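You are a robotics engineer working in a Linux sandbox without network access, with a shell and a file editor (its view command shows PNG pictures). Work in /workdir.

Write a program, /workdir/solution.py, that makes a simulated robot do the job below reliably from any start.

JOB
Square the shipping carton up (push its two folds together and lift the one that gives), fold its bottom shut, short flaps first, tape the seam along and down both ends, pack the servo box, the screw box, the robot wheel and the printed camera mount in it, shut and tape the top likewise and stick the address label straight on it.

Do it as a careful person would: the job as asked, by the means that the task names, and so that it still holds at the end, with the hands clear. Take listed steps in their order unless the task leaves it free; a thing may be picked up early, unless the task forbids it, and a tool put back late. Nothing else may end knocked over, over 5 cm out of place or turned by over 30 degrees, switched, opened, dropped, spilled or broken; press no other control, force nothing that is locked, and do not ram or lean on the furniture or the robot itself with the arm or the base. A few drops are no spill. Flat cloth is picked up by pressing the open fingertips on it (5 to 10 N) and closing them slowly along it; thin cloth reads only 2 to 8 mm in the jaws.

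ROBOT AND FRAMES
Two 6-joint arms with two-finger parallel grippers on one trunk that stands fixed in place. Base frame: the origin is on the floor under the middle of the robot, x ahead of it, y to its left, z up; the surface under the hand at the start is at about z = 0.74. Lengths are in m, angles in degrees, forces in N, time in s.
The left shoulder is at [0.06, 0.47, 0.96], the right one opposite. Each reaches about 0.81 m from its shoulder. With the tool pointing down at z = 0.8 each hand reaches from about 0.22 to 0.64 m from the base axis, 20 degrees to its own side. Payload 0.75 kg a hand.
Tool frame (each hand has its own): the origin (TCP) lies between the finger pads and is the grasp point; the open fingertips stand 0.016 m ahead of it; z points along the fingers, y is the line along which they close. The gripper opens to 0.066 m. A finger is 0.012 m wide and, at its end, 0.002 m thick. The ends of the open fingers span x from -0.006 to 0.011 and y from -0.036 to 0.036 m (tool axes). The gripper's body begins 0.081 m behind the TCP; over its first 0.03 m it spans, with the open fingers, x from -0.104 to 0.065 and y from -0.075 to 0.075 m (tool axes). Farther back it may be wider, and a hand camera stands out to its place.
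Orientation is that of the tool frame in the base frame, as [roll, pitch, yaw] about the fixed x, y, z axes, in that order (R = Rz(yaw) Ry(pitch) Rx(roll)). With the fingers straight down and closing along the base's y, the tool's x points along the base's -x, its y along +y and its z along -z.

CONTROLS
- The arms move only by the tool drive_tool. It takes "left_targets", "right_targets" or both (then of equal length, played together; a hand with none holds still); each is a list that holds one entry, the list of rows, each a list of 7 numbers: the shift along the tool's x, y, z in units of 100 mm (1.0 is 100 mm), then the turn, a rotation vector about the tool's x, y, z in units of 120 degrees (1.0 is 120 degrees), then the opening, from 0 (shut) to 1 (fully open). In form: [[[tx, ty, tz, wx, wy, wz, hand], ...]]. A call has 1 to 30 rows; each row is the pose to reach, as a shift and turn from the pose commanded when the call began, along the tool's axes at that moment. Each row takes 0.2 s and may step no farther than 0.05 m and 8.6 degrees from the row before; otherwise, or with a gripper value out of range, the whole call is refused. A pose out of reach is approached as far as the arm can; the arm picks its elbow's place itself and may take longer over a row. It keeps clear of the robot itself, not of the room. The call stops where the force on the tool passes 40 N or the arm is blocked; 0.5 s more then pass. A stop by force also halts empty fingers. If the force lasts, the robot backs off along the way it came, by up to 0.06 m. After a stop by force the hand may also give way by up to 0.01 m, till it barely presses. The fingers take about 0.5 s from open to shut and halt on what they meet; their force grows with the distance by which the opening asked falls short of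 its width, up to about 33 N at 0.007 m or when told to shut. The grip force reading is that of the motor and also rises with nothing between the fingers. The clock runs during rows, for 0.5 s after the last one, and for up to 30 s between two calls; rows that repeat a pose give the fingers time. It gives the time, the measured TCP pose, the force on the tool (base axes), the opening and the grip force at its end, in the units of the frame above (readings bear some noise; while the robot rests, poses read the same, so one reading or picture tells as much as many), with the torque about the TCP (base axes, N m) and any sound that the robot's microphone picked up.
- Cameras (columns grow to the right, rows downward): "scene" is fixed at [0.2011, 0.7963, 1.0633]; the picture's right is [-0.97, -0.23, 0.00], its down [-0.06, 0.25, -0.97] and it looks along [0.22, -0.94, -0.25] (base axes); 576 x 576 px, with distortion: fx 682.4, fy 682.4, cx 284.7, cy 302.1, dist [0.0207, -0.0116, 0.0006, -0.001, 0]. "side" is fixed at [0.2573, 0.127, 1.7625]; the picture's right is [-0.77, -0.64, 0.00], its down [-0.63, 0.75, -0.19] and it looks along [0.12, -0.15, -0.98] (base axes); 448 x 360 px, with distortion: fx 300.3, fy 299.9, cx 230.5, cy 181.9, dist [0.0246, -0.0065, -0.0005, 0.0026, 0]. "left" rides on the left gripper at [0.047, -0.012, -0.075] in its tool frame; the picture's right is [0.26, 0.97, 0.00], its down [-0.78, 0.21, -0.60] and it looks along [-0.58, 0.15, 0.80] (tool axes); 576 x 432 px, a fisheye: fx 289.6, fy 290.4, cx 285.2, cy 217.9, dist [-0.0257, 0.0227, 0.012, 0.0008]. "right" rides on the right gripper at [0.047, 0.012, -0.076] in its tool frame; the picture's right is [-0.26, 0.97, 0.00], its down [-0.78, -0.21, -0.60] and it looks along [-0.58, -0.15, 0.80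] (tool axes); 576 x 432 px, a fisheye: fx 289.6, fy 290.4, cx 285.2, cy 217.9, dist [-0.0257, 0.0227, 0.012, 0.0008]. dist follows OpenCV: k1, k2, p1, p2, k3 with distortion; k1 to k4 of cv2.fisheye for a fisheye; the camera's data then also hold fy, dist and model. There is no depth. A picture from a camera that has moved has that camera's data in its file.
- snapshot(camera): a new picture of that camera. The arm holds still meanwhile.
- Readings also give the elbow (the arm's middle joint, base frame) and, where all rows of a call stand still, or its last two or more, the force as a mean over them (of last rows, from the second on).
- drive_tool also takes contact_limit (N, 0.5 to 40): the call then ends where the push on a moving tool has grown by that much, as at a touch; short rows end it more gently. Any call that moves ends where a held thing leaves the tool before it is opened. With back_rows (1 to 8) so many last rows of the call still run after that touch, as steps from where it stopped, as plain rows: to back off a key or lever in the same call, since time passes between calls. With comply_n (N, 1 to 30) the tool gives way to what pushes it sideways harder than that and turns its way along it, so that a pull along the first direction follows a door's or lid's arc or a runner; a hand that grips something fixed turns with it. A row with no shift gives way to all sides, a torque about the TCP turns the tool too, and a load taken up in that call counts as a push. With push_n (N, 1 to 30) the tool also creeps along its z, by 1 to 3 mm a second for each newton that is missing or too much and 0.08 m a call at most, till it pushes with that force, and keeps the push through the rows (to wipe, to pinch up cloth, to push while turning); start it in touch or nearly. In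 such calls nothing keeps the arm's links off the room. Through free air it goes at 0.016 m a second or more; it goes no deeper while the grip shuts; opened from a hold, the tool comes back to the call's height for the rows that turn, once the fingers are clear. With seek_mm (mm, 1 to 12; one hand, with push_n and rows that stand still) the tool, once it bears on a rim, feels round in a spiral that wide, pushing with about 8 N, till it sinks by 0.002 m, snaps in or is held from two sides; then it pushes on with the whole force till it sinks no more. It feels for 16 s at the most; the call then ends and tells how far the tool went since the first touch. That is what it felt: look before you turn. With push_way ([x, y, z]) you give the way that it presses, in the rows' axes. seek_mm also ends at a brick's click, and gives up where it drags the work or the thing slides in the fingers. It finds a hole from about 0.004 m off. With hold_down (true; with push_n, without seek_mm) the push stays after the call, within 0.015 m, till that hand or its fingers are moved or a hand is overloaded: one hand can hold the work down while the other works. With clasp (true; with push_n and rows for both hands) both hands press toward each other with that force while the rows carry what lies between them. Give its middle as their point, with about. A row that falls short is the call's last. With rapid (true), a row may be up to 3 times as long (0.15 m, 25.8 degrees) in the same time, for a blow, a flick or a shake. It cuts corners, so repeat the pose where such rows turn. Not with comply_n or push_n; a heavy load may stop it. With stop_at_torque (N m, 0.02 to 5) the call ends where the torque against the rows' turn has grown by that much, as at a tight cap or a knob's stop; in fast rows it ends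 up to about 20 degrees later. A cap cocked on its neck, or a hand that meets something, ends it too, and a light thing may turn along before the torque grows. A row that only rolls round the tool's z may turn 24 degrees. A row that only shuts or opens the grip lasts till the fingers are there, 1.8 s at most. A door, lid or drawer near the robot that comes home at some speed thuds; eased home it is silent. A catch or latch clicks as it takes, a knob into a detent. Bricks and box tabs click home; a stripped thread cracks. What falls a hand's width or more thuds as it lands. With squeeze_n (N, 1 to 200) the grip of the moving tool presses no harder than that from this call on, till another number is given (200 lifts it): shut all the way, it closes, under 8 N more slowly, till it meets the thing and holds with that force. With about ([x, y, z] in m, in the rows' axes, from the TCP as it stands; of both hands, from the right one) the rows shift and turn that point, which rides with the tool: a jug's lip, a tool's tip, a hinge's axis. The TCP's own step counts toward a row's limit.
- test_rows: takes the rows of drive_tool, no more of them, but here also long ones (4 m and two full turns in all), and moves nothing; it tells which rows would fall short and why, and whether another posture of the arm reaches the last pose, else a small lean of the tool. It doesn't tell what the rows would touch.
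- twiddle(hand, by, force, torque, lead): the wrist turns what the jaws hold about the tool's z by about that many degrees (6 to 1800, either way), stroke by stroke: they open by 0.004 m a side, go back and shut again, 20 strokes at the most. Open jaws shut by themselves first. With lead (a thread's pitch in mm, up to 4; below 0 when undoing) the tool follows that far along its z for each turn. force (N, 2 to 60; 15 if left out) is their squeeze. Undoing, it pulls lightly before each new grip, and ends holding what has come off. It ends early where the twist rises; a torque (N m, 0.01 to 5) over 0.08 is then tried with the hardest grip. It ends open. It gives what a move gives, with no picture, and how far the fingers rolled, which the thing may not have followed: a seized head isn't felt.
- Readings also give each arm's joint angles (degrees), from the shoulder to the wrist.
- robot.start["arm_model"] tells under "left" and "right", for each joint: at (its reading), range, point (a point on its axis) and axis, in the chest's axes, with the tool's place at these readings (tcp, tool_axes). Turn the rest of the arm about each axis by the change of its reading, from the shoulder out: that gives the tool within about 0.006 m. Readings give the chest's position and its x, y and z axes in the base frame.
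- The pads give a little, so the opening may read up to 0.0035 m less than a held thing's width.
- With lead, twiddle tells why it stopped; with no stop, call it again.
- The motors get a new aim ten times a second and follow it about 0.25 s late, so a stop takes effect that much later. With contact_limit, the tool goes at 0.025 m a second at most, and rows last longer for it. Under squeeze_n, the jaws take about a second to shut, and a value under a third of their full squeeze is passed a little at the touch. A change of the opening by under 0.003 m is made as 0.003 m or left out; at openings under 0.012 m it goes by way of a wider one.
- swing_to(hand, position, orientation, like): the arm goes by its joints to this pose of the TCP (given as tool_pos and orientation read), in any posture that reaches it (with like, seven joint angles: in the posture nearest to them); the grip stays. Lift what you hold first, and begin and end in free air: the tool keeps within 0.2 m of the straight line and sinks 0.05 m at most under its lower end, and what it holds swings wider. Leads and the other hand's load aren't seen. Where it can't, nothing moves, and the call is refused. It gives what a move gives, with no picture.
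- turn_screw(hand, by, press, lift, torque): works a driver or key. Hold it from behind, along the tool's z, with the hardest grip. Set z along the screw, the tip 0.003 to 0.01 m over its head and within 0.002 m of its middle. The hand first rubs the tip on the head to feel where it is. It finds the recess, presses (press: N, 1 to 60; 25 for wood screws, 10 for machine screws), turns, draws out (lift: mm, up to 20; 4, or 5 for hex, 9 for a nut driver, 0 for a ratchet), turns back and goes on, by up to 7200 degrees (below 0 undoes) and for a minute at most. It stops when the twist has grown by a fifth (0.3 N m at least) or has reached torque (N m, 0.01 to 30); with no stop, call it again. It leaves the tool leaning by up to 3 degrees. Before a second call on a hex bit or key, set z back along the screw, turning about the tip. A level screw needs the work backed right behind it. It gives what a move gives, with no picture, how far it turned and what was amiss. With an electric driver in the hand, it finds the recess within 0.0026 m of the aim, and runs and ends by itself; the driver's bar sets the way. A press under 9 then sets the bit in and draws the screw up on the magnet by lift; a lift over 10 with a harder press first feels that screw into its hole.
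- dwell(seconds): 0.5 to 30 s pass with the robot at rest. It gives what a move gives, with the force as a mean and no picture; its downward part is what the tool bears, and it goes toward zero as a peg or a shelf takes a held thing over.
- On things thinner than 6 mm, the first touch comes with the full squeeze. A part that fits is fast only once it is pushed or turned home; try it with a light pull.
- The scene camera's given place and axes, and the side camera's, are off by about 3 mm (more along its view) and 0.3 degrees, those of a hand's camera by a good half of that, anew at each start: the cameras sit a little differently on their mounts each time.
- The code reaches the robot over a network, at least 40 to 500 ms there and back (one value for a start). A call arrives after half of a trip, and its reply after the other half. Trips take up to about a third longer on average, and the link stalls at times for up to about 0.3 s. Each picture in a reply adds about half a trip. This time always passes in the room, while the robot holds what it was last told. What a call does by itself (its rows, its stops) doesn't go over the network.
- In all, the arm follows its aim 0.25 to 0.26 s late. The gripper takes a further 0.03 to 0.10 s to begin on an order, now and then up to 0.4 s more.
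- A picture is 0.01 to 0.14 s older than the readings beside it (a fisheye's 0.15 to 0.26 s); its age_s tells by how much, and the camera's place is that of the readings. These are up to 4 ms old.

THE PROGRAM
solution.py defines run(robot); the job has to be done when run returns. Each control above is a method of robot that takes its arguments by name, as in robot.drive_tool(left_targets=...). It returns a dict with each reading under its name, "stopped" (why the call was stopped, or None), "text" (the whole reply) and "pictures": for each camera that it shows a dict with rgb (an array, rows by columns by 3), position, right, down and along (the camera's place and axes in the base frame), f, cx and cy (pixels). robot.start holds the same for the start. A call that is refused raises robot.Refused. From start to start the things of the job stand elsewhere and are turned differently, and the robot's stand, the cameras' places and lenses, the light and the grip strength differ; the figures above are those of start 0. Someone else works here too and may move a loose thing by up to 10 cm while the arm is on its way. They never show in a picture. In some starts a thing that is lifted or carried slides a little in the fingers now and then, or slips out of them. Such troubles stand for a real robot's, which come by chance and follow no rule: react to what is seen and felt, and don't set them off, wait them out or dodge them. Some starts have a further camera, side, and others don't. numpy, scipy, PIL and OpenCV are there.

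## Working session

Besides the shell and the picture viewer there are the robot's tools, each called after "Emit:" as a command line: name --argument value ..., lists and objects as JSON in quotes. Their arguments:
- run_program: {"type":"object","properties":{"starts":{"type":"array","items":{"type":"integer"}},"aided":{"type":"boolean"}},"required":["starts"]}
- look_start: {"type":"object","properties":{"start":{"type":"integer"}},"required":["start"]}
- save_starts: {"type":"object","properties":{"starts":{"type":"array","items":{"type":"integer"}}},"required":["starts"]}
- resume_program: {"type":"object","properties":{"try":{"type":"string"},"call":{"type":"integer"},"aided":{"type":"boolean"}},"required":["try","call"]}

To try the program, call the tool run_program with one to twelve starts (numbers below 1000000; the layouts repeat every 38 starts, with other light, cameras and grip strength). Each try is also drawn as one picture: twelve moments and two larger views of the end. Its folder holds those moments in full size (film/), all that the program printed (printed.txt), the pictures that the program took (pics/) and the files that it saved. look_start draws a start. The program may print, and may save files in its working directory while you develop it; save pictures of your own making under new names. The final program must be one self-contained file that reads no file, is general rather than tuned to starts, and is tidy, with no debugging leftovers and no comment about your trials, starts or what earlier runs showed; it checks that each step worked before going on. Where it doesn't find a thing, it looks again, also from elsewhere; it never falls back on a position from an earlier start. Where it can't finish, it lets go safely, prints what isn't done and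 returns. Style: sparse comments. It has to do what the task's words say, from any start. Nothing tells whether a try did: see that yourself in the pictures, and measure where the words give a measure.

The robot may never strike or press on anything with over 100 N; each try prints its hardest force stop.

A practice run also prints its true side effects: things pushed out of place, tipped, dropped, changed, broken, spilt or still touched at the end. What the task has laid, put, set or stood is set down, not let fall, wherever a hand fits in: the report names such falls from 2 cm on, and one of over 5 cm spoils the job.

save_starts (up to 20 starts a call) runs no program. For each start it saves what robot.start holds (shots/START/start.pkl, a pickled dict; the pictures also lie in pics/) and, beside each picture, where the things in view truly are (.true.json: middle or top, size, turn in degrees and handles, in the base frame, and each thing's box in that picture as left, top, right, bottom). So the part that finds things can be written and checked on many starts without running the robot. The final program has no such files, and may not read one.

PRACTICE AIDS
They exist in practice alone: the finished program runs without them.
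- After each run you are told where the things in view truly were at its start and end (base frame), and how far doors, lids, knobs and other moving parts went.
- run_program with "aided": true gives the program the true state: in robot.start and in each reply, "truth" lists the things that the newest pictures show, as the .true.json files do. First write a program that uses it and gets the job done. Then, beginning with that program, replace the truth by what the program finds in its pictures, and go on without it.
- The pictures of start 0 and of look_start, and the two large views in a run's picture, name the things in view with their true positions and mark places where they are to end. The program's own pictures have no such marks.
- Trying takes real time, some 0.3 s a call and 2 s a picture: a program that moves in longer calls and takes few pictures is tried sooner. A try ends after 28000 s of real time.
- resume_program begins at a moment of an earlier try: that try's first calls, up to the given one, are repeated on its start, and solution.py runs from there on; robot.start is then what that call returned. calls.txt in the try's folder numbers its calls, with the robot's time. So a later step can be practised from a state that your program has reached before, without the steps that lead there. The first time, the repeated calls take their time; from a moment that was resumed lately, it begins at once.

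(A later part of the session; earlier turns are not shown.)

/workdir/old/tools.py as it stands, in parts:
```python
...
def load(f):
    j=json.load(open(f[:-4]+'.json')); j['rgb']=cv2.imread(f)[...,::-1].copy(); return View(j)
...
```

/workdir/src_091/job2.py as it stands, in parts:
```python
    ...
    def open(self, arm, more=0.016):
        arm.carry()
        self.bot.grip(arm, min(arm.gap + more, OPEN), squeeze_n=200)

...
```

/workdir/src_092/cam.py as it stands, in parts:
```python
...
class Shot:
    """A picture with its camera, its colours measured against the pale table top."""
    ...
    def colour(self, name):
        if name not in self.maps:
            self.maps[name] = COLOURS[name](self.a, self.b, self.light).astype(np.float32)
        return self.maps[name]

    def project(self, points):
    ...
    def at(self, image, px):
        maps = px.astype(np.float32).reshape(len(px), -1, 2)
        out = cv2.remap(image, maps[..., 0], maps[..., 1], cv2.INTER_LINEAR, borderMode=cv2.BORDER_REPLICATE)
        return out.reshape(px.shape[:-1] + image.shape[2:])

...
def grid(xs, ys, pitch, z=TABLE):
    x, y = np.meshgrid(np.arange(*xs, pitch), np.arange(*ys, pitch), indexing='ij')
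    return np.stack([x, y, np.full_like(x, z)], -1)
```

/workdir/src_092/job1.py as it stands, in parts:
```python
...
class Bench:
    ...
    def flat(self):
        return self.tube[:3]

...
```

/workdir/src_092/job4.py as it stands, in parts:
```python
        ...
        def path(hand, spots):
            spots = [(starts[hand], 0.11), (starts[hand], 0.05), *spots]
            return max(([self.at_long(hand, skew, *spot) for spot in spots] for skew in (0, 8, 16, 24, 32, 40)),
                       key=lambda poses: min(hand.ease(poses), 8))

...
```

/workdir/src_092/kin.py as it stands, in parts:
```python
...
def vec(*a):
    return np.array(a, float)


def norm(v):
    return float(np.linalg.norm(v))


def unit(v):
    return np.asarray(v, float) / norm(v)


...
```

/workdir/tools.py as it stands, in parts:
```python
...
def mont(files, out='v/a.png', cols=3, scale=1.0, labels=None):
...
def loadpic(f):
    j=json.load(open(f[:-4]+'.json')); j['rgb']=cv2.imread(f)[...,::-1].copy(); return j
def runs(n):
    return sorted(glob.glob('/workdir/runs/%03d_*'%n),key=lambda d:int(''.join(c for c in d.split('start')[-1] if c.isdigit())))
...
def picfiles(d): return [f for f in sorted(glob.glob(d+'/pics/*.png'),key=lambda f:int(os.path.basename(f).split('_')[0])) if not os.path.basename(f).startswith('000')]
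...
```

```bash
cd /workdir; cmp solution.py sol_092.py; for d in runs/092_*; do echo "$d: [$(cat $d/printed.txt | head -5)]"; done; ls runs/092_start200 runs/092_start200/film; ls runs/092_start200/pics | wc -l; head -5 runs/092_start200/calls.txt; cat tools.py | head -40; df -h . | tail -1
```

```text
runs/092_start200: []
runs/092_start201: []
runs/092_start202: []
runs/092_start203: []
runs/092_start204: []
runs/092_start205: []
runs/092_start206: []
runs/092_start207: []
runs/092_start208: []
runs/092_start209: []
runs/092_start210: []
runs/092_start211: []
runs/092_start200:
calls.txt
film
film.png
pics
printed.txt
solution.py

runs/092_start200/film:
00_0s.png
01_50s.png
02_101s.png
03_150s.png
04_239s.png
05_374s.png
06_574s.png
07_751s.png
08_931s.png
09_1093s.png
10_1344s.png
11_1645s.png
394
1 0.8 s drive_tool
2 1.6 s swing_to
3 2.5 s drive_tool
4 3.3 s swing_to
5 5.7 s drive_tool
import cv2, numpy as np, json, pickle, glob, os, sys
open('/tmp/all.py','w').write(''.join(open(_f).read() for _f in ['/workdir/src/%s.py'%n for n in 'kin cam bot see shapes scene room plan'.split()]+sorted(glob.glob('/workdir/src/job*.py'))))
exec(compile(open('/tmp/all.py').read(),'/tmp/all.py','exec'))
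np.set_printoptions(precision=4, suppress=True, linewidth=200)
def mm(v): return (np.asarray(v)*1000).round().astype(int)
def mont(files, out='v/a.png', cols=3, scale=1.0, labels=None):
    ims=[cv2.imread(f) if isinstance(f,str) else f for f in files]
    ims=[cv2.resize(i,None,fx=scale,fy=scale,interpolation=cv2.INTER_CUBIC if scale>1 else cv2.INTER_AREA) if scale!=1 else i.copy() for i in ims]
    h=max(i.shape[0] for i in ims); w=max(i.shape[1] for i in ims)
    rows=(len(ims)+cols-1)//cols
    M=np.zeros((rows*h,cols*w,3),np.uint8)
    for k,i in enumerate(ims):
        if labels: cv2.putText(i,str(labels[k]),(4,16),cv2.FONT_HERSHEY_SIMPLEX,0.5,(0,255,255),1)
        M[(k//cols)*h:(k//cols)*h+i.shape[0],(k%cols)*w:(k%cols)*w+i.shape[1]]=i
    cv2.imwrite(out,M)
def loadpic(f):
    j=json.load(open(f[:-4]+'.json')); j['rgb']=cv2.imread(f)[...,::-1].copy(); return j
def runs(n):
    return sorted(glob.glob('/workdir/runs/%03d_*'%n),key=lambda d:int(''.join(c for c in d.split('start')[-1] if c.isdigit())))
def last(): return max(int(os.path.basename(d).split('_')[0]) for d in glob.glob('/workdir/runs/*'))
def log(d): return [json.loads(l) for l in open(d+'/log.jsonl')]
def fakearm(side,angles=None,faults=None):
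    a=Arm.__new__(Arm); a.side=side; a.name='left' if side==LEFT else 'right'; a.faults=np.zeros(15) if faults is None else np.r_[faults,np.zeros(3)][:15]; a.angles=None if angles is None else np.array(angles); return a
def picfiles(d): return [f for f in sorted(glob.glob(d+'/pics/*.png'),key=lambda f:int(os.path.basename(f).split('_')[0])) if not os.path.basename(f).startswith('000')]
def shots(d,arms=None,sel=None):
    """(shot, log entry) of each picture of a run"""
    L=[j for j in log(d) if j['pic']]; F=picfiles(d); F=F[len(F)-len(L):]; out=[]; white={}
    for k,(f,j) in enumerate(zip(F,L)):
        if sel is not None and k not in sel and k-len(L) not in sel: continue
        n=j['pic'][0]; a=None
        if n in ('left','right'):
            a=arms[n] if arms else fakearm(LEFT if n=='left' else RIGHT,faults=j[n]['faults']); a.angles=np.array(j[n]['angles'])
        s=Shot(loadpic(f),j.get('white',{}).get(n) and np.array(j['white'][n]),a); s.file=f; out.append((s,j))
    return out
def things(js):
    T={}
    for j in js:
        for t in j['truth'] or []: T[t['name'].replace('shipping carton ','')]=t
    return T
def pics(d,cams=('',),out='v/a.png',cols=4,scale=0.7,sel=None,crop=None):
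/dev/vda        252G   12G   70G  15% /
```

View /workdir/runs/092_start200/film.png

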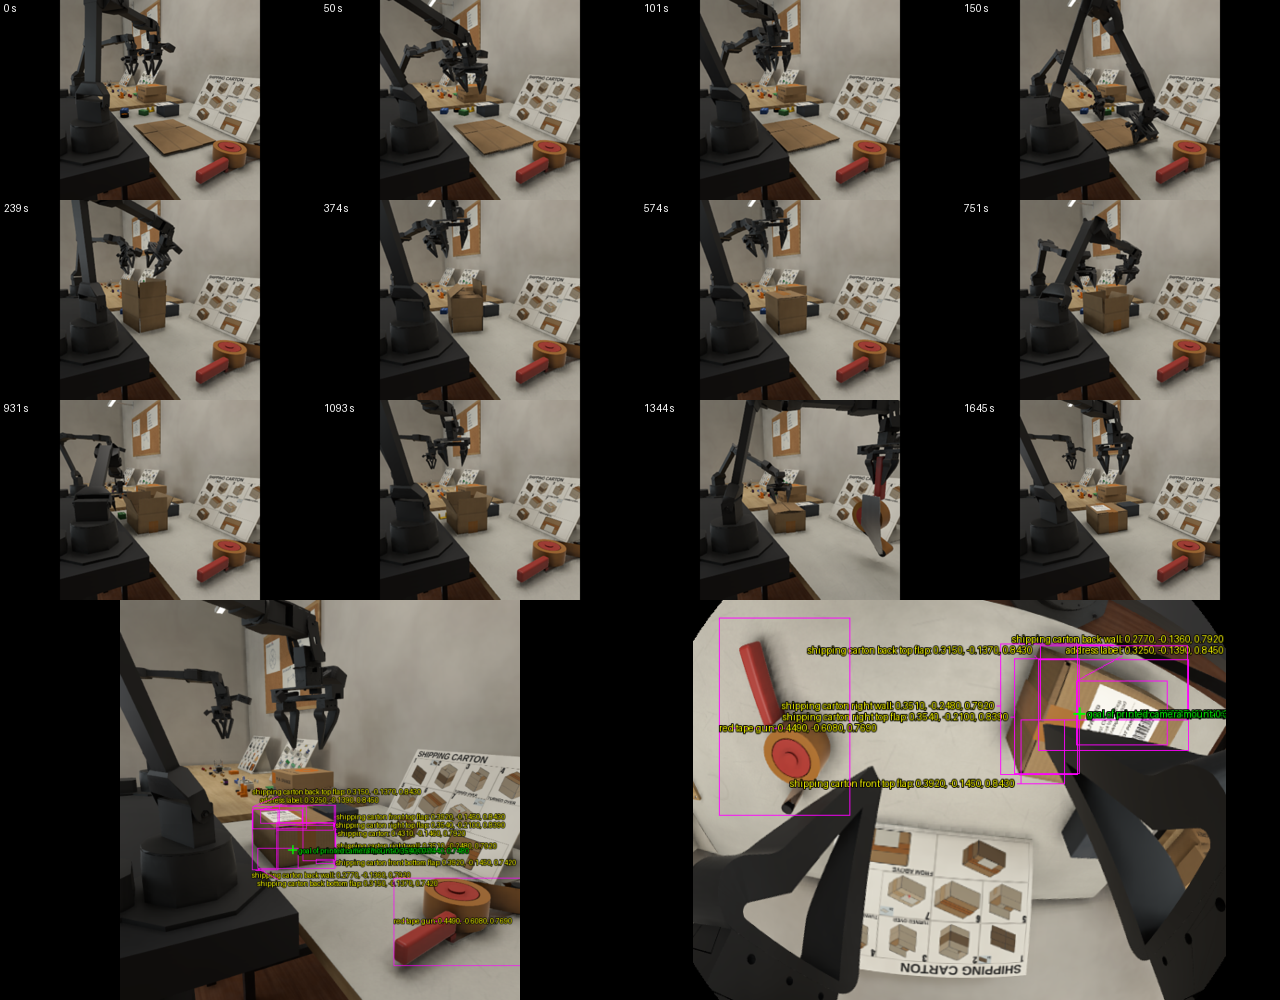

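```bash
cd /workdir && cat > ver.py <<'E'
# ver.py RUN : v/ver_*.png, per start: the packed carton from above and the finished carton from both ends
import sys, re
from tools import *
def crop(f, centre, half=0.15):
    s = Shot(loadpic(f)); px = s.project(np.array([centre]))[0]; r = int(np.clip(290 * half / norm(centre - s.eye), 70, 216))
    im = cv2.copyMakeBorder(cv2.imread(f), 300, 300, 300, 300, cv2.BORDER_CONSTANT); x, y = (px + 300).astype(int)
    return cv2.resize(im[y - r:y + r, x - r:x + r], (250, 250), interpolation=cv2.INTER_AREA)
tiles, labels = [], []
for d in runs(int(sys.argv[1])):
    F = picfiles(d); name = d.split('start')[-1]; J = {f: json.load(open(f[:-4] + '.json')) for f in F}
    ends = [[f for f in F if f.endswith(c + '.png')] for c in ('left', 'right')]
    above = [f for f in ends[1] if norm(vec(*J[f]['position'])[:2] - (0.35, -0.14)) < 0.13 and J[f]['position'][2] > 1.02]
    best = None
    for f in above[::-1]:
        s = Shot(loadpic(f)); pts = grid((0.28, 0.47), (-0.24, -0.03), 0.004, 0.77); px = s.project(pts)
        if min(s.at(s.colour(c), px).sum() for c in ('yellow', 'blue', 'green', 'orange')) > 8: best = f; break
    last = [e[-1] for e in ends]
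    if len(sys.argv) > 2 and int(name) % 38 == 24: last = [e[-1] for e in ends]
    tiles += [crop(best, vec(0.365, -0.135, 0.77), 0.17) if best else np.zeros((250, 250, 3), np.uint8)] + [crop(f, vec(0.365, -0.135, 0.81), 0.16) for f in last]
    labels += [name + ' #' + os.path.basename(best or '0_').split('_')[0], 'left', 'right']
mont(tiles, 'v/ver.png', 6, 1, labels)
E
python3 ver.py 92
```

```text
(no output)
```

View /workdir/v/ver.png

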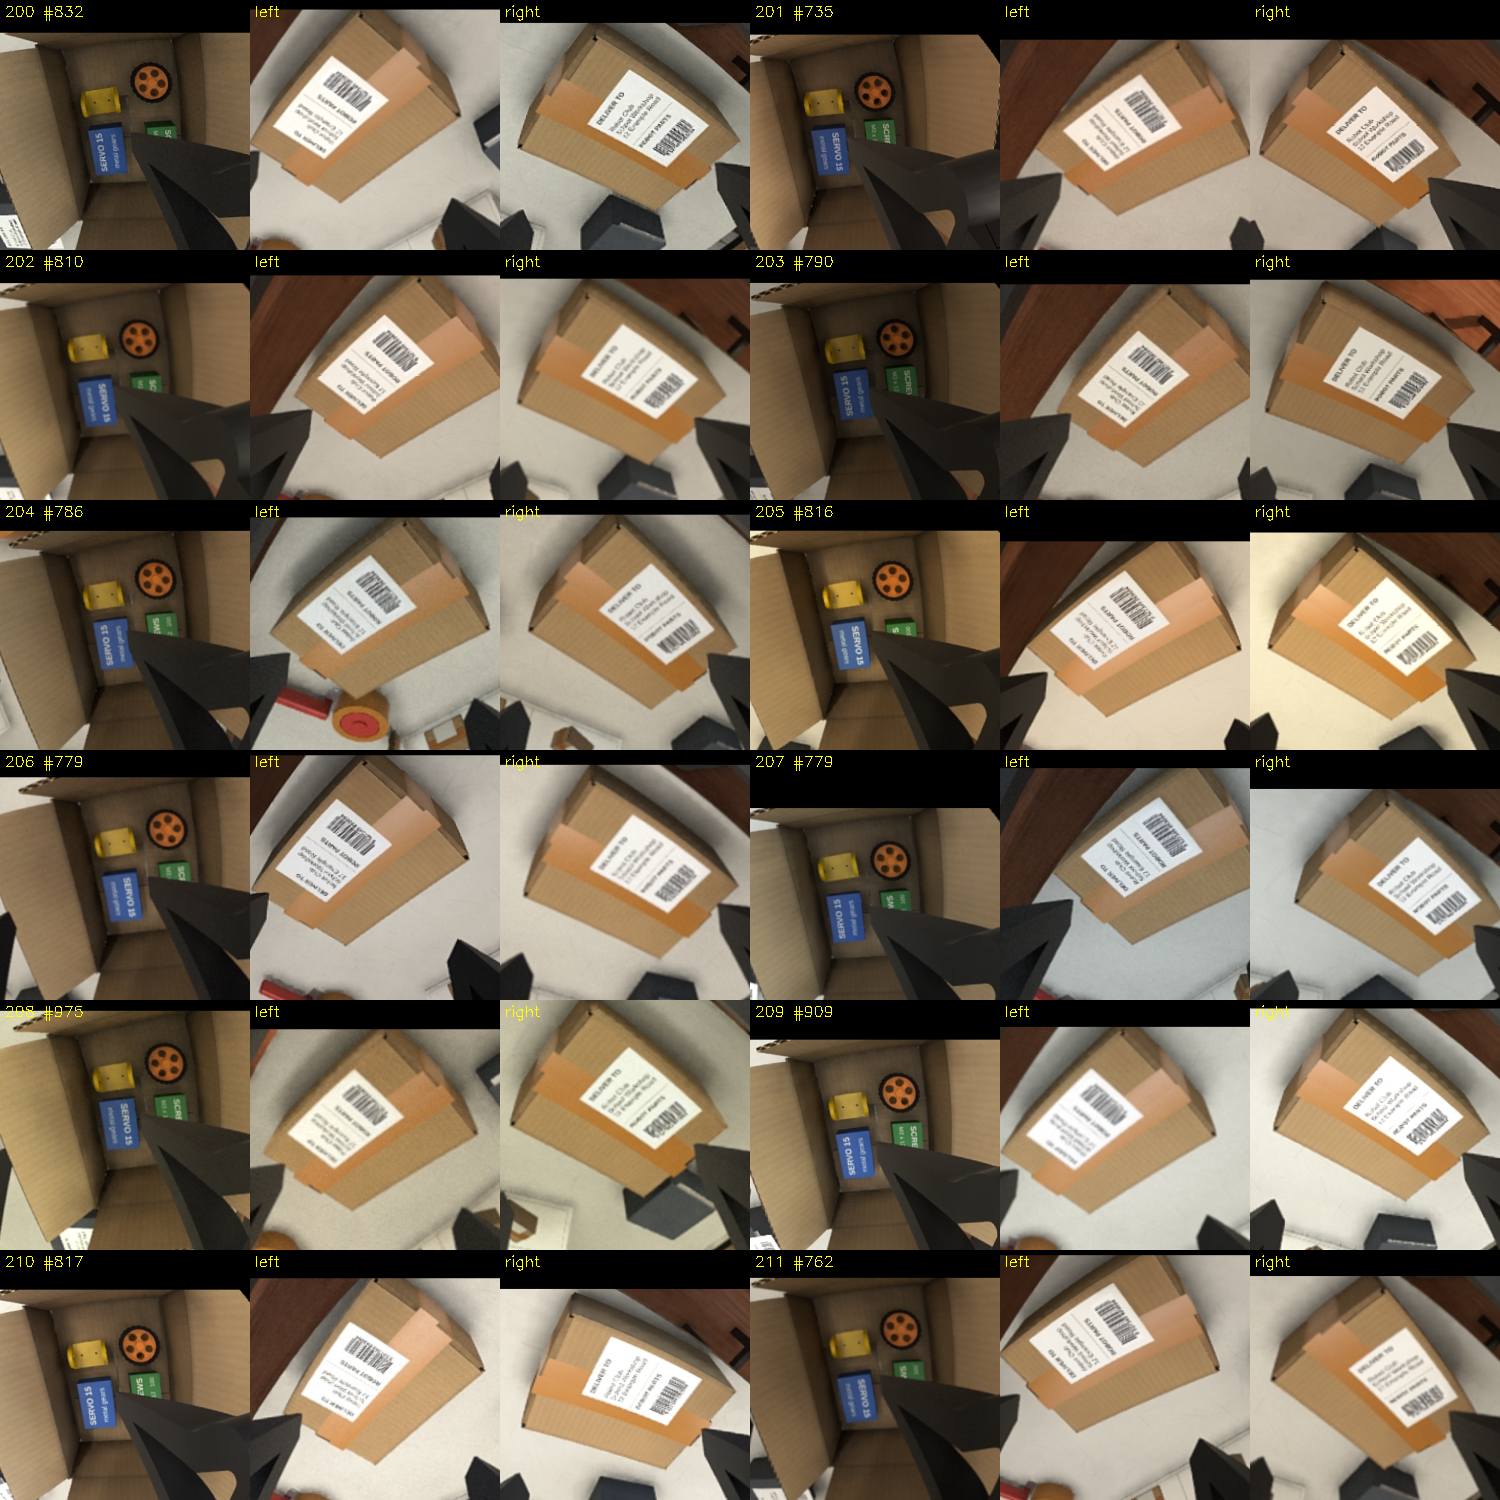

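```bash
cd /workdir && cat > ver2.py <<'E'
# ver2.py RUN : both end walls after the top is taped (top and bottom tails), and the taped bottom
import sys
from tools import *
def crop(f, centre, half):
    s = Shot(loadpic(f)); px = s.project(np.array([centre]))[0]; r = int(np.clip(290 * half / norm(centre - s.eye), 60, 216))
    im = cv2.copyMakeBorder(cv2.imread(f), 300, 300, 300, 300, cv2.BORDER_CONSTANT); x, y = (px + 300).astype(int)
    im = cv2.resize(im[y - r:y + r, x - r:x + r], (190, 190), interpolation=cv2.INTER_AREA)
    return np.clip((im / 255.) ** 0.8 * 255, 0, 255).astype(np.uint8)
tiles, labels = [], []
for d in runs(int(sys.argv[1])):
    F = picfiles(d); name = d.split('start')[-1]; J = {f: json.load(open(f[:-4] + '.json')) for f in F}
    pairs = []
    for a, b in zip(F, F[1:]):
        if a.endswith('left.png') and b.endswith('right.png'):
            pa, pb, ea, eb = (vec(*J[f][k]) for k in ('position', 'along') for f in (a, b))
            if 0.45 < norm((pa - pb)[:2]) < 0.56 and unit(flat(ea)) @ unit(flat(eb)) < -0.5 and abs(pa[2] - pb[2]) < 0.03 and abs(ea[2] + 0.27 * 0 - eb[2]) < 0.1: pairs.append((a, b, (pa + pb) / 2))
    num = lambda f: int(os.path.basename(f).split('_')[0])
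    if len(sys.argv) > 2: print(name, [(num(a), round(m[2], 2)) for a, b, m in pairs])
    hi = max(m[2] for *_, m in pairs); lo = min(m[2] for *_, m in pairs)
    bottom, top = [p for p in pairs if p[2][2] > hi - 0.025][-1], [p for p in pairs if p[2][2] < lo + 0.025][-1]
    for (a, b, m), z in ((bottom, 0.89), (top, 0.81)):
        for f, s in ((a, 1), (b, -1)):
            tiles.append(crop(f, vec(m[0], m[1] + 0.08 * s, z), 0.115)); labels.append('%s #%d' % (name, num(f)))
mont(tiles, 'v/ver2.png', 8, 1, labels)
E
python3 ver2.py 92 v; grep -v "drive_tool$\|swing_to$\|snapshot$\|dwell$" runs/092_start204/calls.txt | head -5
```

```text
200 []Traceback (most recent call last):
  File "/workdir/ver2.py", line 19, in <module>
    hi = max(m[2] for *_, m in pairs); lo = min(m[2] for *_, m in pairs)
ValueError: max() iterable argument is empty
```

View /workdir/v/ver2.png

```text
The path /workdir/v/ver2.png does not exist. Please provide a valid path.
```

```bash
cd /workdir && python3 - <<'E'
from tools import *
d=runs(92)[0]
for f in picfiles(d)[-16:]:
    j=json.load(open(f[:-4]+'.json')); print(os.path.basename(f), np.round(j['position'],2), np.round(j['along'],2))
E
```

```text
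1102_left.png [0.34 0.02 0.9 ] [ 0.16 -0.96 -0.22]
1104_left.png [0.34 0.02 0.9 ] [ 0.16 -0.96 -0.22]
1106_left.png [0.34 0.02 0.9 ] [ 0.16 -0.96 -0.22]
1108_left.png [0.34 0.02 0.9 ] [ 0.16 -0.96 -0.22]
1110_left.png [0.34 0.02 0.9 ] [ 0.16 -0.96 -0.22]
1112_left.png [0.34 0.02 0.9 ] [ 0.16 -0.96 -0.22]
1114_left.png [0.34 0.02 0.9 ] [ 0.16 -0.96 -0.22]
1136_left.png [0.26 0.04 1.14] [ 0.45 -0.67 -0.59]
1137_right.png [ 0.22 -0.28  1.13] [ 0.64  0.52 -0.57]
1139_left.png [0.35 0.17 0.98] [ 0.17 -0.96 -0.23]
1140_right.png [ 0.34 -0.45  0.98] [ 0.13  0.95 -0.3 ]
1143_left.png [0.4  0.12 1.09] [ 0.64 -0.47 -0.6 ]
1157_right.png [ 0.34 -0.35  1.05] [ 0.14  0.93 -0.34]
1159_right.png [ 0.34 -0.35  1.05] [ 0.14  0.93 -0.34]
1181_left.png [0.26 0.04 1.14] [ 0.44 -0.67 -0.6 ]
1182_right.png [ 0.22 -0.28  1.14] [ 0.64  0.52 -0.56]
```

```bash
cd /workdir && sed -i 's/if 0.45 < norm((pa - pb)\[:2\]) < 0.56 and .*: pairs/if 0.57 < norm((pa - pb)[:2]) < 0.66 and ea @ eb < -0.7: pairs/' ver2.py && python3 ver2.py 92 v
```

```text
200 [(315, np.float64(1.05)), (404, np.float64(1.05)), (523, np.float64(1.05)), (951, np.float64(0.98)), (1025, np.float64(0.98)), (1139, np.float64(0.98))]
201 [(241, np.float64(1.05)), (313, np.float64(1.05)), (428, np.float64(1.05)), (837, np.float64(0.98)), (906, np.float64(0.98)), (1017, np.float64(0.98))]
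202 [(276, np.float64(1.05)), (365, np.float64(1.05)), (484, np.float64(1.05)), (936, np.float64(0.98)), (1008, np.float64(0.98)), (1121, np.float64(0.98))]
203 [(234, np.float64(1.05)), (325, np.float64(1.05)), (441, np.float64(1.05)), (894, np.float64(0.98)), (964, np.float64(0.98)), (1077, np.float64(0.98))]
204 [(271, np.float64(1.05)), (345, np.float64(1.05)), (464, np.float64(1.05)), (893, np.float64(0.98)), (960, np.float64(0.98)), (1076, np.float64(0.98))]
205 [(239, np.float64(1.05)), (327, np.float64(1.05)), (445, np.float64(1.05)), (969, np.float64(0.98)), (1040, np.float64(0.98)), (1153, np.float64(0.98))]
206 [(252, np.float64(1.06)), (342, np.float64(1.06)), (463, np.float64(1.06)), (890, np.float64(0.98)), (973, np.float64(0.98)), (1086, np.float64(0.98))]
207 [(268, np.float64(1.05)), (359, np.float64(1.05)), (475, np.float64(1.05)), (904, np.float64(0.98)), (975, np.float64(0.98)), (1091, np.float64(0.98))]
208 [(381, np.float64(1.05)), (454, np.float64(1.05)), (568, np.float64(1.05)), (1098, np.float64(0.98)), (1172, np.float64(0.98)), (1302, np.float64(0.98))]
209 [(363, np.float64(1.05)), (448, np.float64(1.05)), (565, np.float64(1.05)), (1033, np.float64(0.98)), (1104, np.float64(0.98)), (1220, np.float64(0.98))]
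210 [(278, np.float64(1.05)), (368, np.float64(1.05)), (484, np.float64(1.05)), (941, np.float64(0.98)), (1010, np.float64(0.98)), (1124, np.float64(0.98))]
211 [(251, np.float64(1.05)), (339, np.float64(1.05)), (453, np.float64(1.05)), (864, np.float64(0.98)), (949, np.float64(0.98)), (1068, np.float64(0.98))]
```

View /workdir/v/ver2.png

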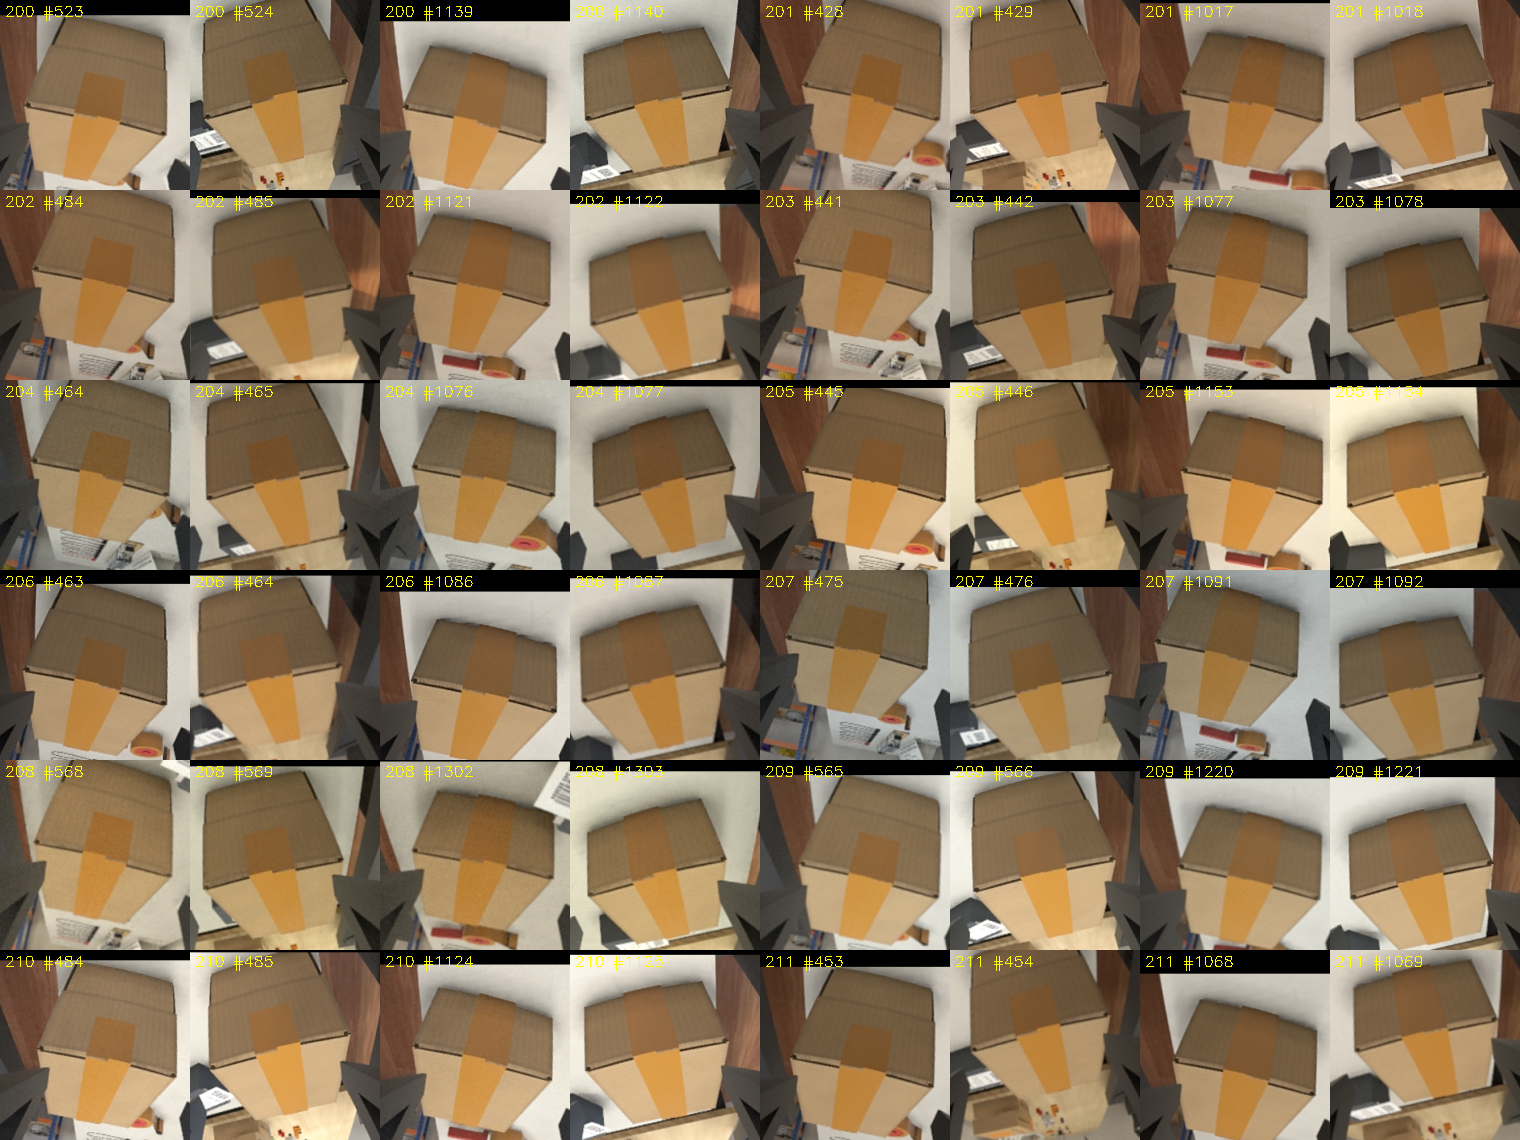

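```bash
cd /workdir; python3 - <<'E'
import glob
for d in sorted(glob.glob('runs/092_*')):
    L=[l.split() for l in open(d+'/calls.txt')]
    t=[float(l[1]) for l in L if l[0].isdigit()]
    g=[(i+2,round(b-a)) for i,(a,b) in enumerate(zip(t,t[1:])) if b-a>20]
    print(d[-3:], len(g), g[:24])
E
tail -3 runs/092_start204/calls.txt; awk 'NF>4' runs/092_start204/calls.txt runs/092_start211/calls.txt | head
```

```text
200 0 []
201 0 []
202 0 []
203 0 []
204 0 []
205 0 []
206 0 []
207 0 []
208 0 []
209 0 []
210 0 []
211 0 []
1058 1682.2 s drive_tool
1059 1684.2 s drive_tool
1060 1688.1 s drive_tool
```

View /workdir/runs/092_start208/film.png

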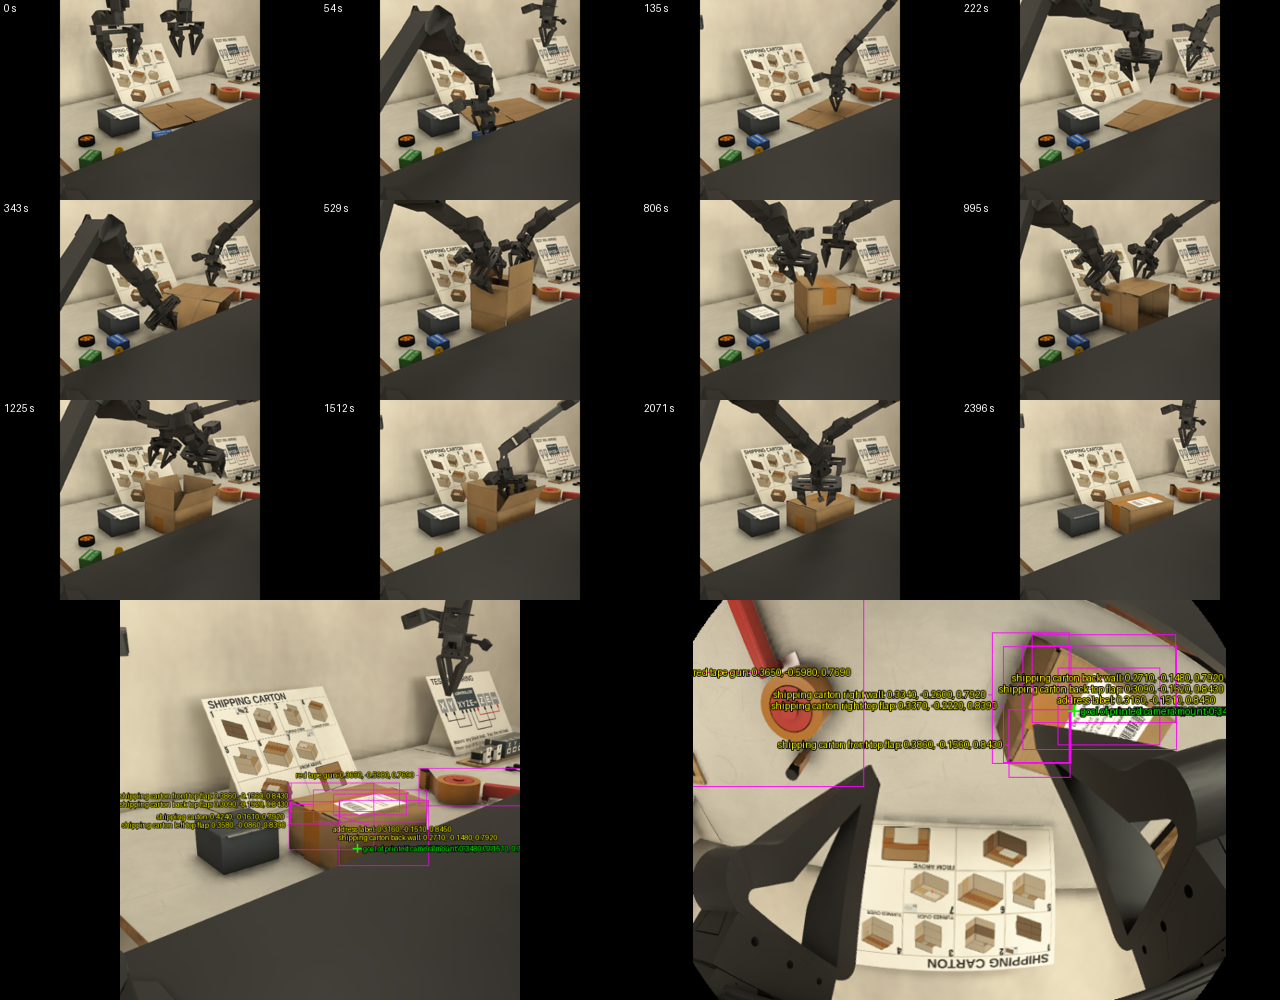

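Emit:
run_program --starts '[212,213,214,215,216,217,218,219,220,221,222,223]'

```text
start 212: the program ran to its end; ended at 2146 s after 1190 calls; force stops 0; side effects: none; picture: runs/093_start212/film.png
truly, at the start (base frame, m): shipping carton middle [0.465, -0.175, 0.742], turned -90.0 degrees; servo box middle [0.326, -0.018, 0.754], turned -132.0 degrees; shipping carton inside top [0.42, -0.175, 0.818], turned -90.0 degrees; screw box middle [0.32, 0.12, 0.756], turned 117.0 degrees; robot wheel middle [0.448, 0.2, 0.751], turned 171.0 degrees; printed camera mount middle [0.507, 0.007, 0.757], turned -125.0 degrees; address label middle [0.59, 0.05, 0.815], turned -90.0 degrees; shipping carton front bottom flap middle [0.376, -0.175, 0.742], turned to 0.0 degrees (shut 90.0, open 0.0); shipping carton left bottom flap middle [0.38, -0.145, 0.748], turned to 0.0 degrees (shut 90.0, open 0.0); shipping carton back bottom flap middle [0.376, -0.325, 0.751], turned to 0.0 degrees (shut 90.0, open 0.0); shipping carton left wall middle [0.465, -0.145, 0.748], turned to 2.0 degrees (shut 90.0, open 0.0); shipping carton back wall middle [0.465, -0.325, 0.751], turned to 178.0 degrees (shut 90.0, open 0.0); shipping carton right bottom flap middle [0.38, -0.355, 0.744], turned to -0.0 degrees (shut 90.0, open 0.0); shipping carton left top flap middle [0.55, -0.145, 0.748], turned to 0.0 degrees (shut 90.0, open 0.0); shipping carton front top flap middle [0.554, -0.175, 0.742], turned to 0.0 degrees (shut 90.0, open 0.0); shipping carton back top flap middle [0.554, -0.325, 0.751], turned to 0.0 degrees (shut 90.0, open 0.0)
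truly, at the end (base frame, m): shipping carton middle [0.452, -0.144, 0.792], turned -97.0 degrees; servo box middle [0.34, -0.154, 0.76], turned 84.0 degrees; shipping carton inside top [0.376, -0.135, 0.748], turned -97.0 degrees; screw box middle [0.41, -0.157, 0.762], turned 85.0 degrees; robot wheel middle [0.415, -0.09, 0.758], turned -46.0 degrees; printed camera mount middle [0.345, -0.089, 0.765], turned -3.0 degrees; address label middle [0.344, -0.133, 0.845], turned 173.0 degrees; shipping carton right top flap middle [0.367, -0.204, 0.839], turned to 90.0 degrees (shut 90.0, open 0.0); shipping carton right wall middle [0.363, -0.242, 0.792], turned to 89.1 degrees (shut 90.0, open 0.0); shipping carton back top flap middle [0.337, -0.132, 0.843], turned to 90.3 degrees (shut 90.0, open 0.0); shipping carton front top flap middle [0.414, -0.139, 0.843], turned to 90.3 degrees (shut 90.0, open 0.0); shipping carton back wall middle [0.299, -0.128, 0.792], turned to 90.9 degrees (shut 90.0, open 0.0); shipping carton left top flap middle [0.384, -0.068, 0.839], turned to 90.0 degrees (shut 90.0, open 0.0); shipping carton back bottom flap middle [0.337, -0.132, 0.742], turned to 90.0 degrees (shut 90.0, open 0.0); shipping carton front bottom flap middle [0.414, -0.139, 0.742], turned to 90.0 degrees (shut 90.0, open 0.0); red tape gun middle [0.516, -0.555, 0.769], turned 9.0 degrees
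truly, parts that move: shipping carton front bottom flap turns from 90 (shut) to 0 (open) degrees: 0 at the start, 0 to 90.5 on the way, 90 at the end; shipping carton left bottom flap turns from 90 (shut) to 0 (open) degrees: 0 at the start, 0 to 158.1 on the way, 89.7 at the end; shipping carton back bottom flap turns from 90 (shut) to 0 (open) degrees: 0 at the start, -7.7 to 90.5 on the way, 90 at the end; shipping carton left wall turns from 90 (shut) to 0 (open) degrees: 2 at the start, 2 to 135 on the way, 89.1 at the end; shipping carton back wall turns from 90 (shut) to 0 (open) degrees: 178 at the start, 45 to 178 on the way, 90.9 at the end; shipping carton right bottom flap turns from 90 (shut) to 0 (open) degrees: -0 at the start, -1.4 to 153.8 on the way, 89.7 at the end; shipping carton left top flap turns from 90 (shut) to 0 (open) degrees: 0 at the start, 0 to 151.1 on the way, 90 at the end; shipping carton front top flap turns from 90 (shut) to 0 (open) degrees: 0 at the start, -72.8 to 90.3 on the way, 90.3 at the end

start 213: the program ran to its end; ended at 1787 s after 1118 calls; force stops 0; side effects: none; picture: runs/093_start213/film.png
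truly, at the start (base frame, m): shipping carton middle [0.414, -0.061, 0.742], turned -85.0 degrees; servo box middle [0.309, 0.119, 0.754], turned -74.0 degrees; shipping carton inside top [0.37, -0.065, 0.818], turned -85.0 degrees; screw box middle [0.318, 0.368, 0.756], turned 169.0 degrees; robot wheel middle [0.467, 0.16, 0.751], turned -154.0 degrees; printed camera mount middle [0.411, 0.317, 0.757], turned -152.0 degrees; address label middle [0.597, 0.198, 0.815], turned -120.0 degrees; shipping carton front bottom flap middle [0.326, -0.069, 0.742], turned to 0.0 degrees (shut 90.0, open 0.0); shipping carton left bottom flap middle [0.327, -0.038, 0.748], turned to 0.0 degrees (shut 90.0, open 0.0); shipping carton back bottom flap middle [0.339, -0.218, 0.751], turned to 0.0 degrees (shut 90.0, open 0.0); shipping carton left wall middle [0.411, -0.031, 0.748], turned to 2.0 degrees (shut 90.0, open 0.0); shipping carton back wall middle [0.428, -0.21, 0.751], turned to 178.0 degrees (shut 90.0, open 0.0); shipping carton right bottom flap middle [0.346, -0.248, 0.744], turned to -0.0 degrees (shut 90.0, open 0.0); shipping carton right wall middle [0.43, -0.24, 0.744], turned to 2.0 degrees (shut 90.0, open 0.0); shipping carton left top flap middle [0.496, -0.023, 0.748], turned to 0.0 degrees (shut 90.0, open 0.0); shipping carton front top flap middle [0.503, -0.053, 0.742], turned to 0.0 degrees (shut 90.0, open 0.0)
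truly, at the end (base frame, m): shipping carton middle [0.425, -0.141, 0.792], turned -100.0 degrees; shipping carton inside top [0.35, -0.128, 0.748], turned -100.0 degrees; screw box middle [0.383, -0.15, 0.762], turned -100.0 degrees; robot wheel middle [0.392, -0.091, 0.758], turned 28.0 degrees; printed camera mount middle [0.318, -0.107, 0.761], turned -10.0 degrees; address label middle [0.316, -0.12, 0.846], turned 172.0 degrees; shipping carton right top flap middle [0.339, -0.194, 0.839], turned to 90.0 degrees (shut 90.0, open 0.0); shipping carton right wall middle [0.332, -0.231, 0.792], turned to 91.6 degrees (shut 90.0, open 0.0); shipping carton front top flap middle [0.388, -0.135, 0.843], turned to 90.3 degrees (shut 90.0, open 0.0); shipping carton back top flap middle [0.312, -0.117, 0.843], turned to 90.3 degrees (shut 90.0, open 0.0); red tape gun middle [0.419, -0.44, 0.769], turned 17.0 degrees; shipping carton back wall middle [0.275, -0.11, 0.792], turned to 88.4 degrees (shut 90.0, open 0.0); shipping carton left top flap middle [0.361, -0.058, 0.839], turned to 90.0 degrees (shut 90.0, open 0.0); shipping carton front bottom flap middle [0.388, -0.135, 0.742], turned to 90.0 degrees (shut 90.0, open 0.0); shipping carton back bottom flap middle [0.312, -0.117, 0.742], turned to 90.0 degrees (shut 90.0, open 0.0); shipping carton left wall middle [0.368, -0.021, 0.792], turned to 91.6 degrees (shut 90.0, open 0.0)
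truly, parts that move: shipping carton front bottom flap turns from 90 (shut) to 0 (open) degrees: 0 at the start, 0 to 90.4 on the way, 90 at the end; shipping carton left bottom flap turns from 90 (shut) to 0 (open) degrees: 0 at the start, 0 to 158.8 on the way, 89.7 at the end; shipping carton back bottom flap turns from 90 (shut) to 0 (open) degrees: 0 at the start, -8 to 90.4 on the way, 90 at the end; shipping carton left wall turns from 90 (shut) to 0 (open) degrees: 2 at the start, 2 to 135 on the way, 91.6 at the end; shipping carton back wall turns from 90 (shut) to 0 (open) degrees: 178 at the start, 45 to 178 on the way, 88.4 at the end; shipping carton right bottom flap turns from 90 (shut) to 0 (open) degrees: -0 at the start, -0.4 to 158.8 on the way, 89.7 at the end; shipping carton right wall turns from 90 (shut) to 0 (open) degrees: 2 at the start, 2 to 135 on the way, 91.6 at the end; shipping carton left top flap turns from 90 (shut) to 0 (open) degrees: 0 at the start, -0.2 to 153.7 on the way, 90 at the end

start 214: the program ran to its end; ended at 1800 s after 1285 calls; force stops 0; side effects: none; picture: runs/093_start214/film.png
truly, at the start (base frame, m): shipping carton middle [0.431, -0.222, 0.742], turned -92.0 degrees; servo box middle [0.328, -0.037, 0.754], turned 38.0 degrees; shipping carton inside top [0.386, -0.22, 0.818], turned -92.0 degrees; screw box middle [0.332, 0.066, 0.756], turned -88.0 degrees; robot wheel middle [0.443, 0.118, 0.751], turned 111.0 degrees; printed camera mount middle [0.366, 0.194, 0.757], turned -122.0 degrees; address label middle [0.446, -0.032, 0.815], turned -76.0 degrees; shipping carton left bottom flap middle [0.347, -0.189, 0.748], turned to 0.0 degrees (shut 90.0, open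 0.0); shipping carton front bottom flap middle [0.342, -0.219, 0.742], turned to 0.0 degrees (shut 90.0, open 0.0); shipping carton left wall middle [0.432, -0.192, 0.748], turned to 2.0 degrees (shut 90.0, open 0.0); shipping carton back bottom flap middle [0.337, -0.369, 0.751], turned to 0.0 degrees (shut 90.0, open 0.0); shipping carton back wall middle [0.426, -0.371, 0.751], turned to 178.0 degrees (shut 90.0, open 0.0); shipping carton left top flap middle [0.516, -0.194, 0.748], turned to 0.0 degrees (shut 90.0, open 0.0); shipping carton front top flap middle [0.519, -0.224, 0.742], turned to 0.0 degrees (shut 90.0, open 0.0); shipping carton right bottom flap middle [0.34, -0.399, 0.744], turned to -0.0 degrees (shut 90.0, open 0.0); shipping carton right wall middle [0.425, -0.402, 0.744], turned to 2.0 degrees (shut 90.0, open 0.0)
truly, at the end (base frame, m): shipping carton middle [0.418, -0.178, 0.792], turned -96.0 degrees; servo box middle [0.303, -0.179, 0.76], turned 82.0 degrees; shipping carton inside top [0.342, -0.17, 0.748], turned -96.0 degrees; screw box middle [0.38, -0.18, 0.761], turned -96.0 degrees; address label middle [0.307, -0.162, 0.846], turned 175.0 degrees; shipping carton right top flap middle [0.337, -0.236, 0.839], turned to 90.0 degrees (shut 90.0, open 0.0); shipping carton right wall middle [0.331, -0.273, 0.792], turned to 92.0 degrees (shut 90.0, open 0.0); shipping carton back top flap middle [0.304, -0.16, 0.843], turned to 90.2 degrees (shut 90.0, open 0.0); shipping carton front top flap middle [0.381, -0.174, 0.843], turned to 90.3 degrees (shut 90.0, open 0.0); shipping carton back wall middle [0.266, -0.156, 0.792], turned to 88.0 degrees (shut 90.0, open 0.0); shipping carton left top flap middle [0.348, -0.099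, 0.839], turned to 90.0 degrees (shut 90.0, open 0.0); shipping carton back bottom flap middle [0.304, -0.16, 0.742], turned to 90.0 degrees (shut 90.0, open 0.0); shipping carton front bottom flap middle [0.381, -0.174, 0.742], turned to 90.0 degrees (shut 90.0, open 0.0); shipping carton left wall middle [0.353, -0.061, 0.792], turned to 92.0 degrees (shut 90.0, open 0.0); shipping carton left bottom flap middle [0.348, -0.099, 0.745], turned to 89.7 degrees (shut 90.0, open 0.0); carton of orange filament middle [0.66, 0.474, 0.845], turned -85.0 degrees
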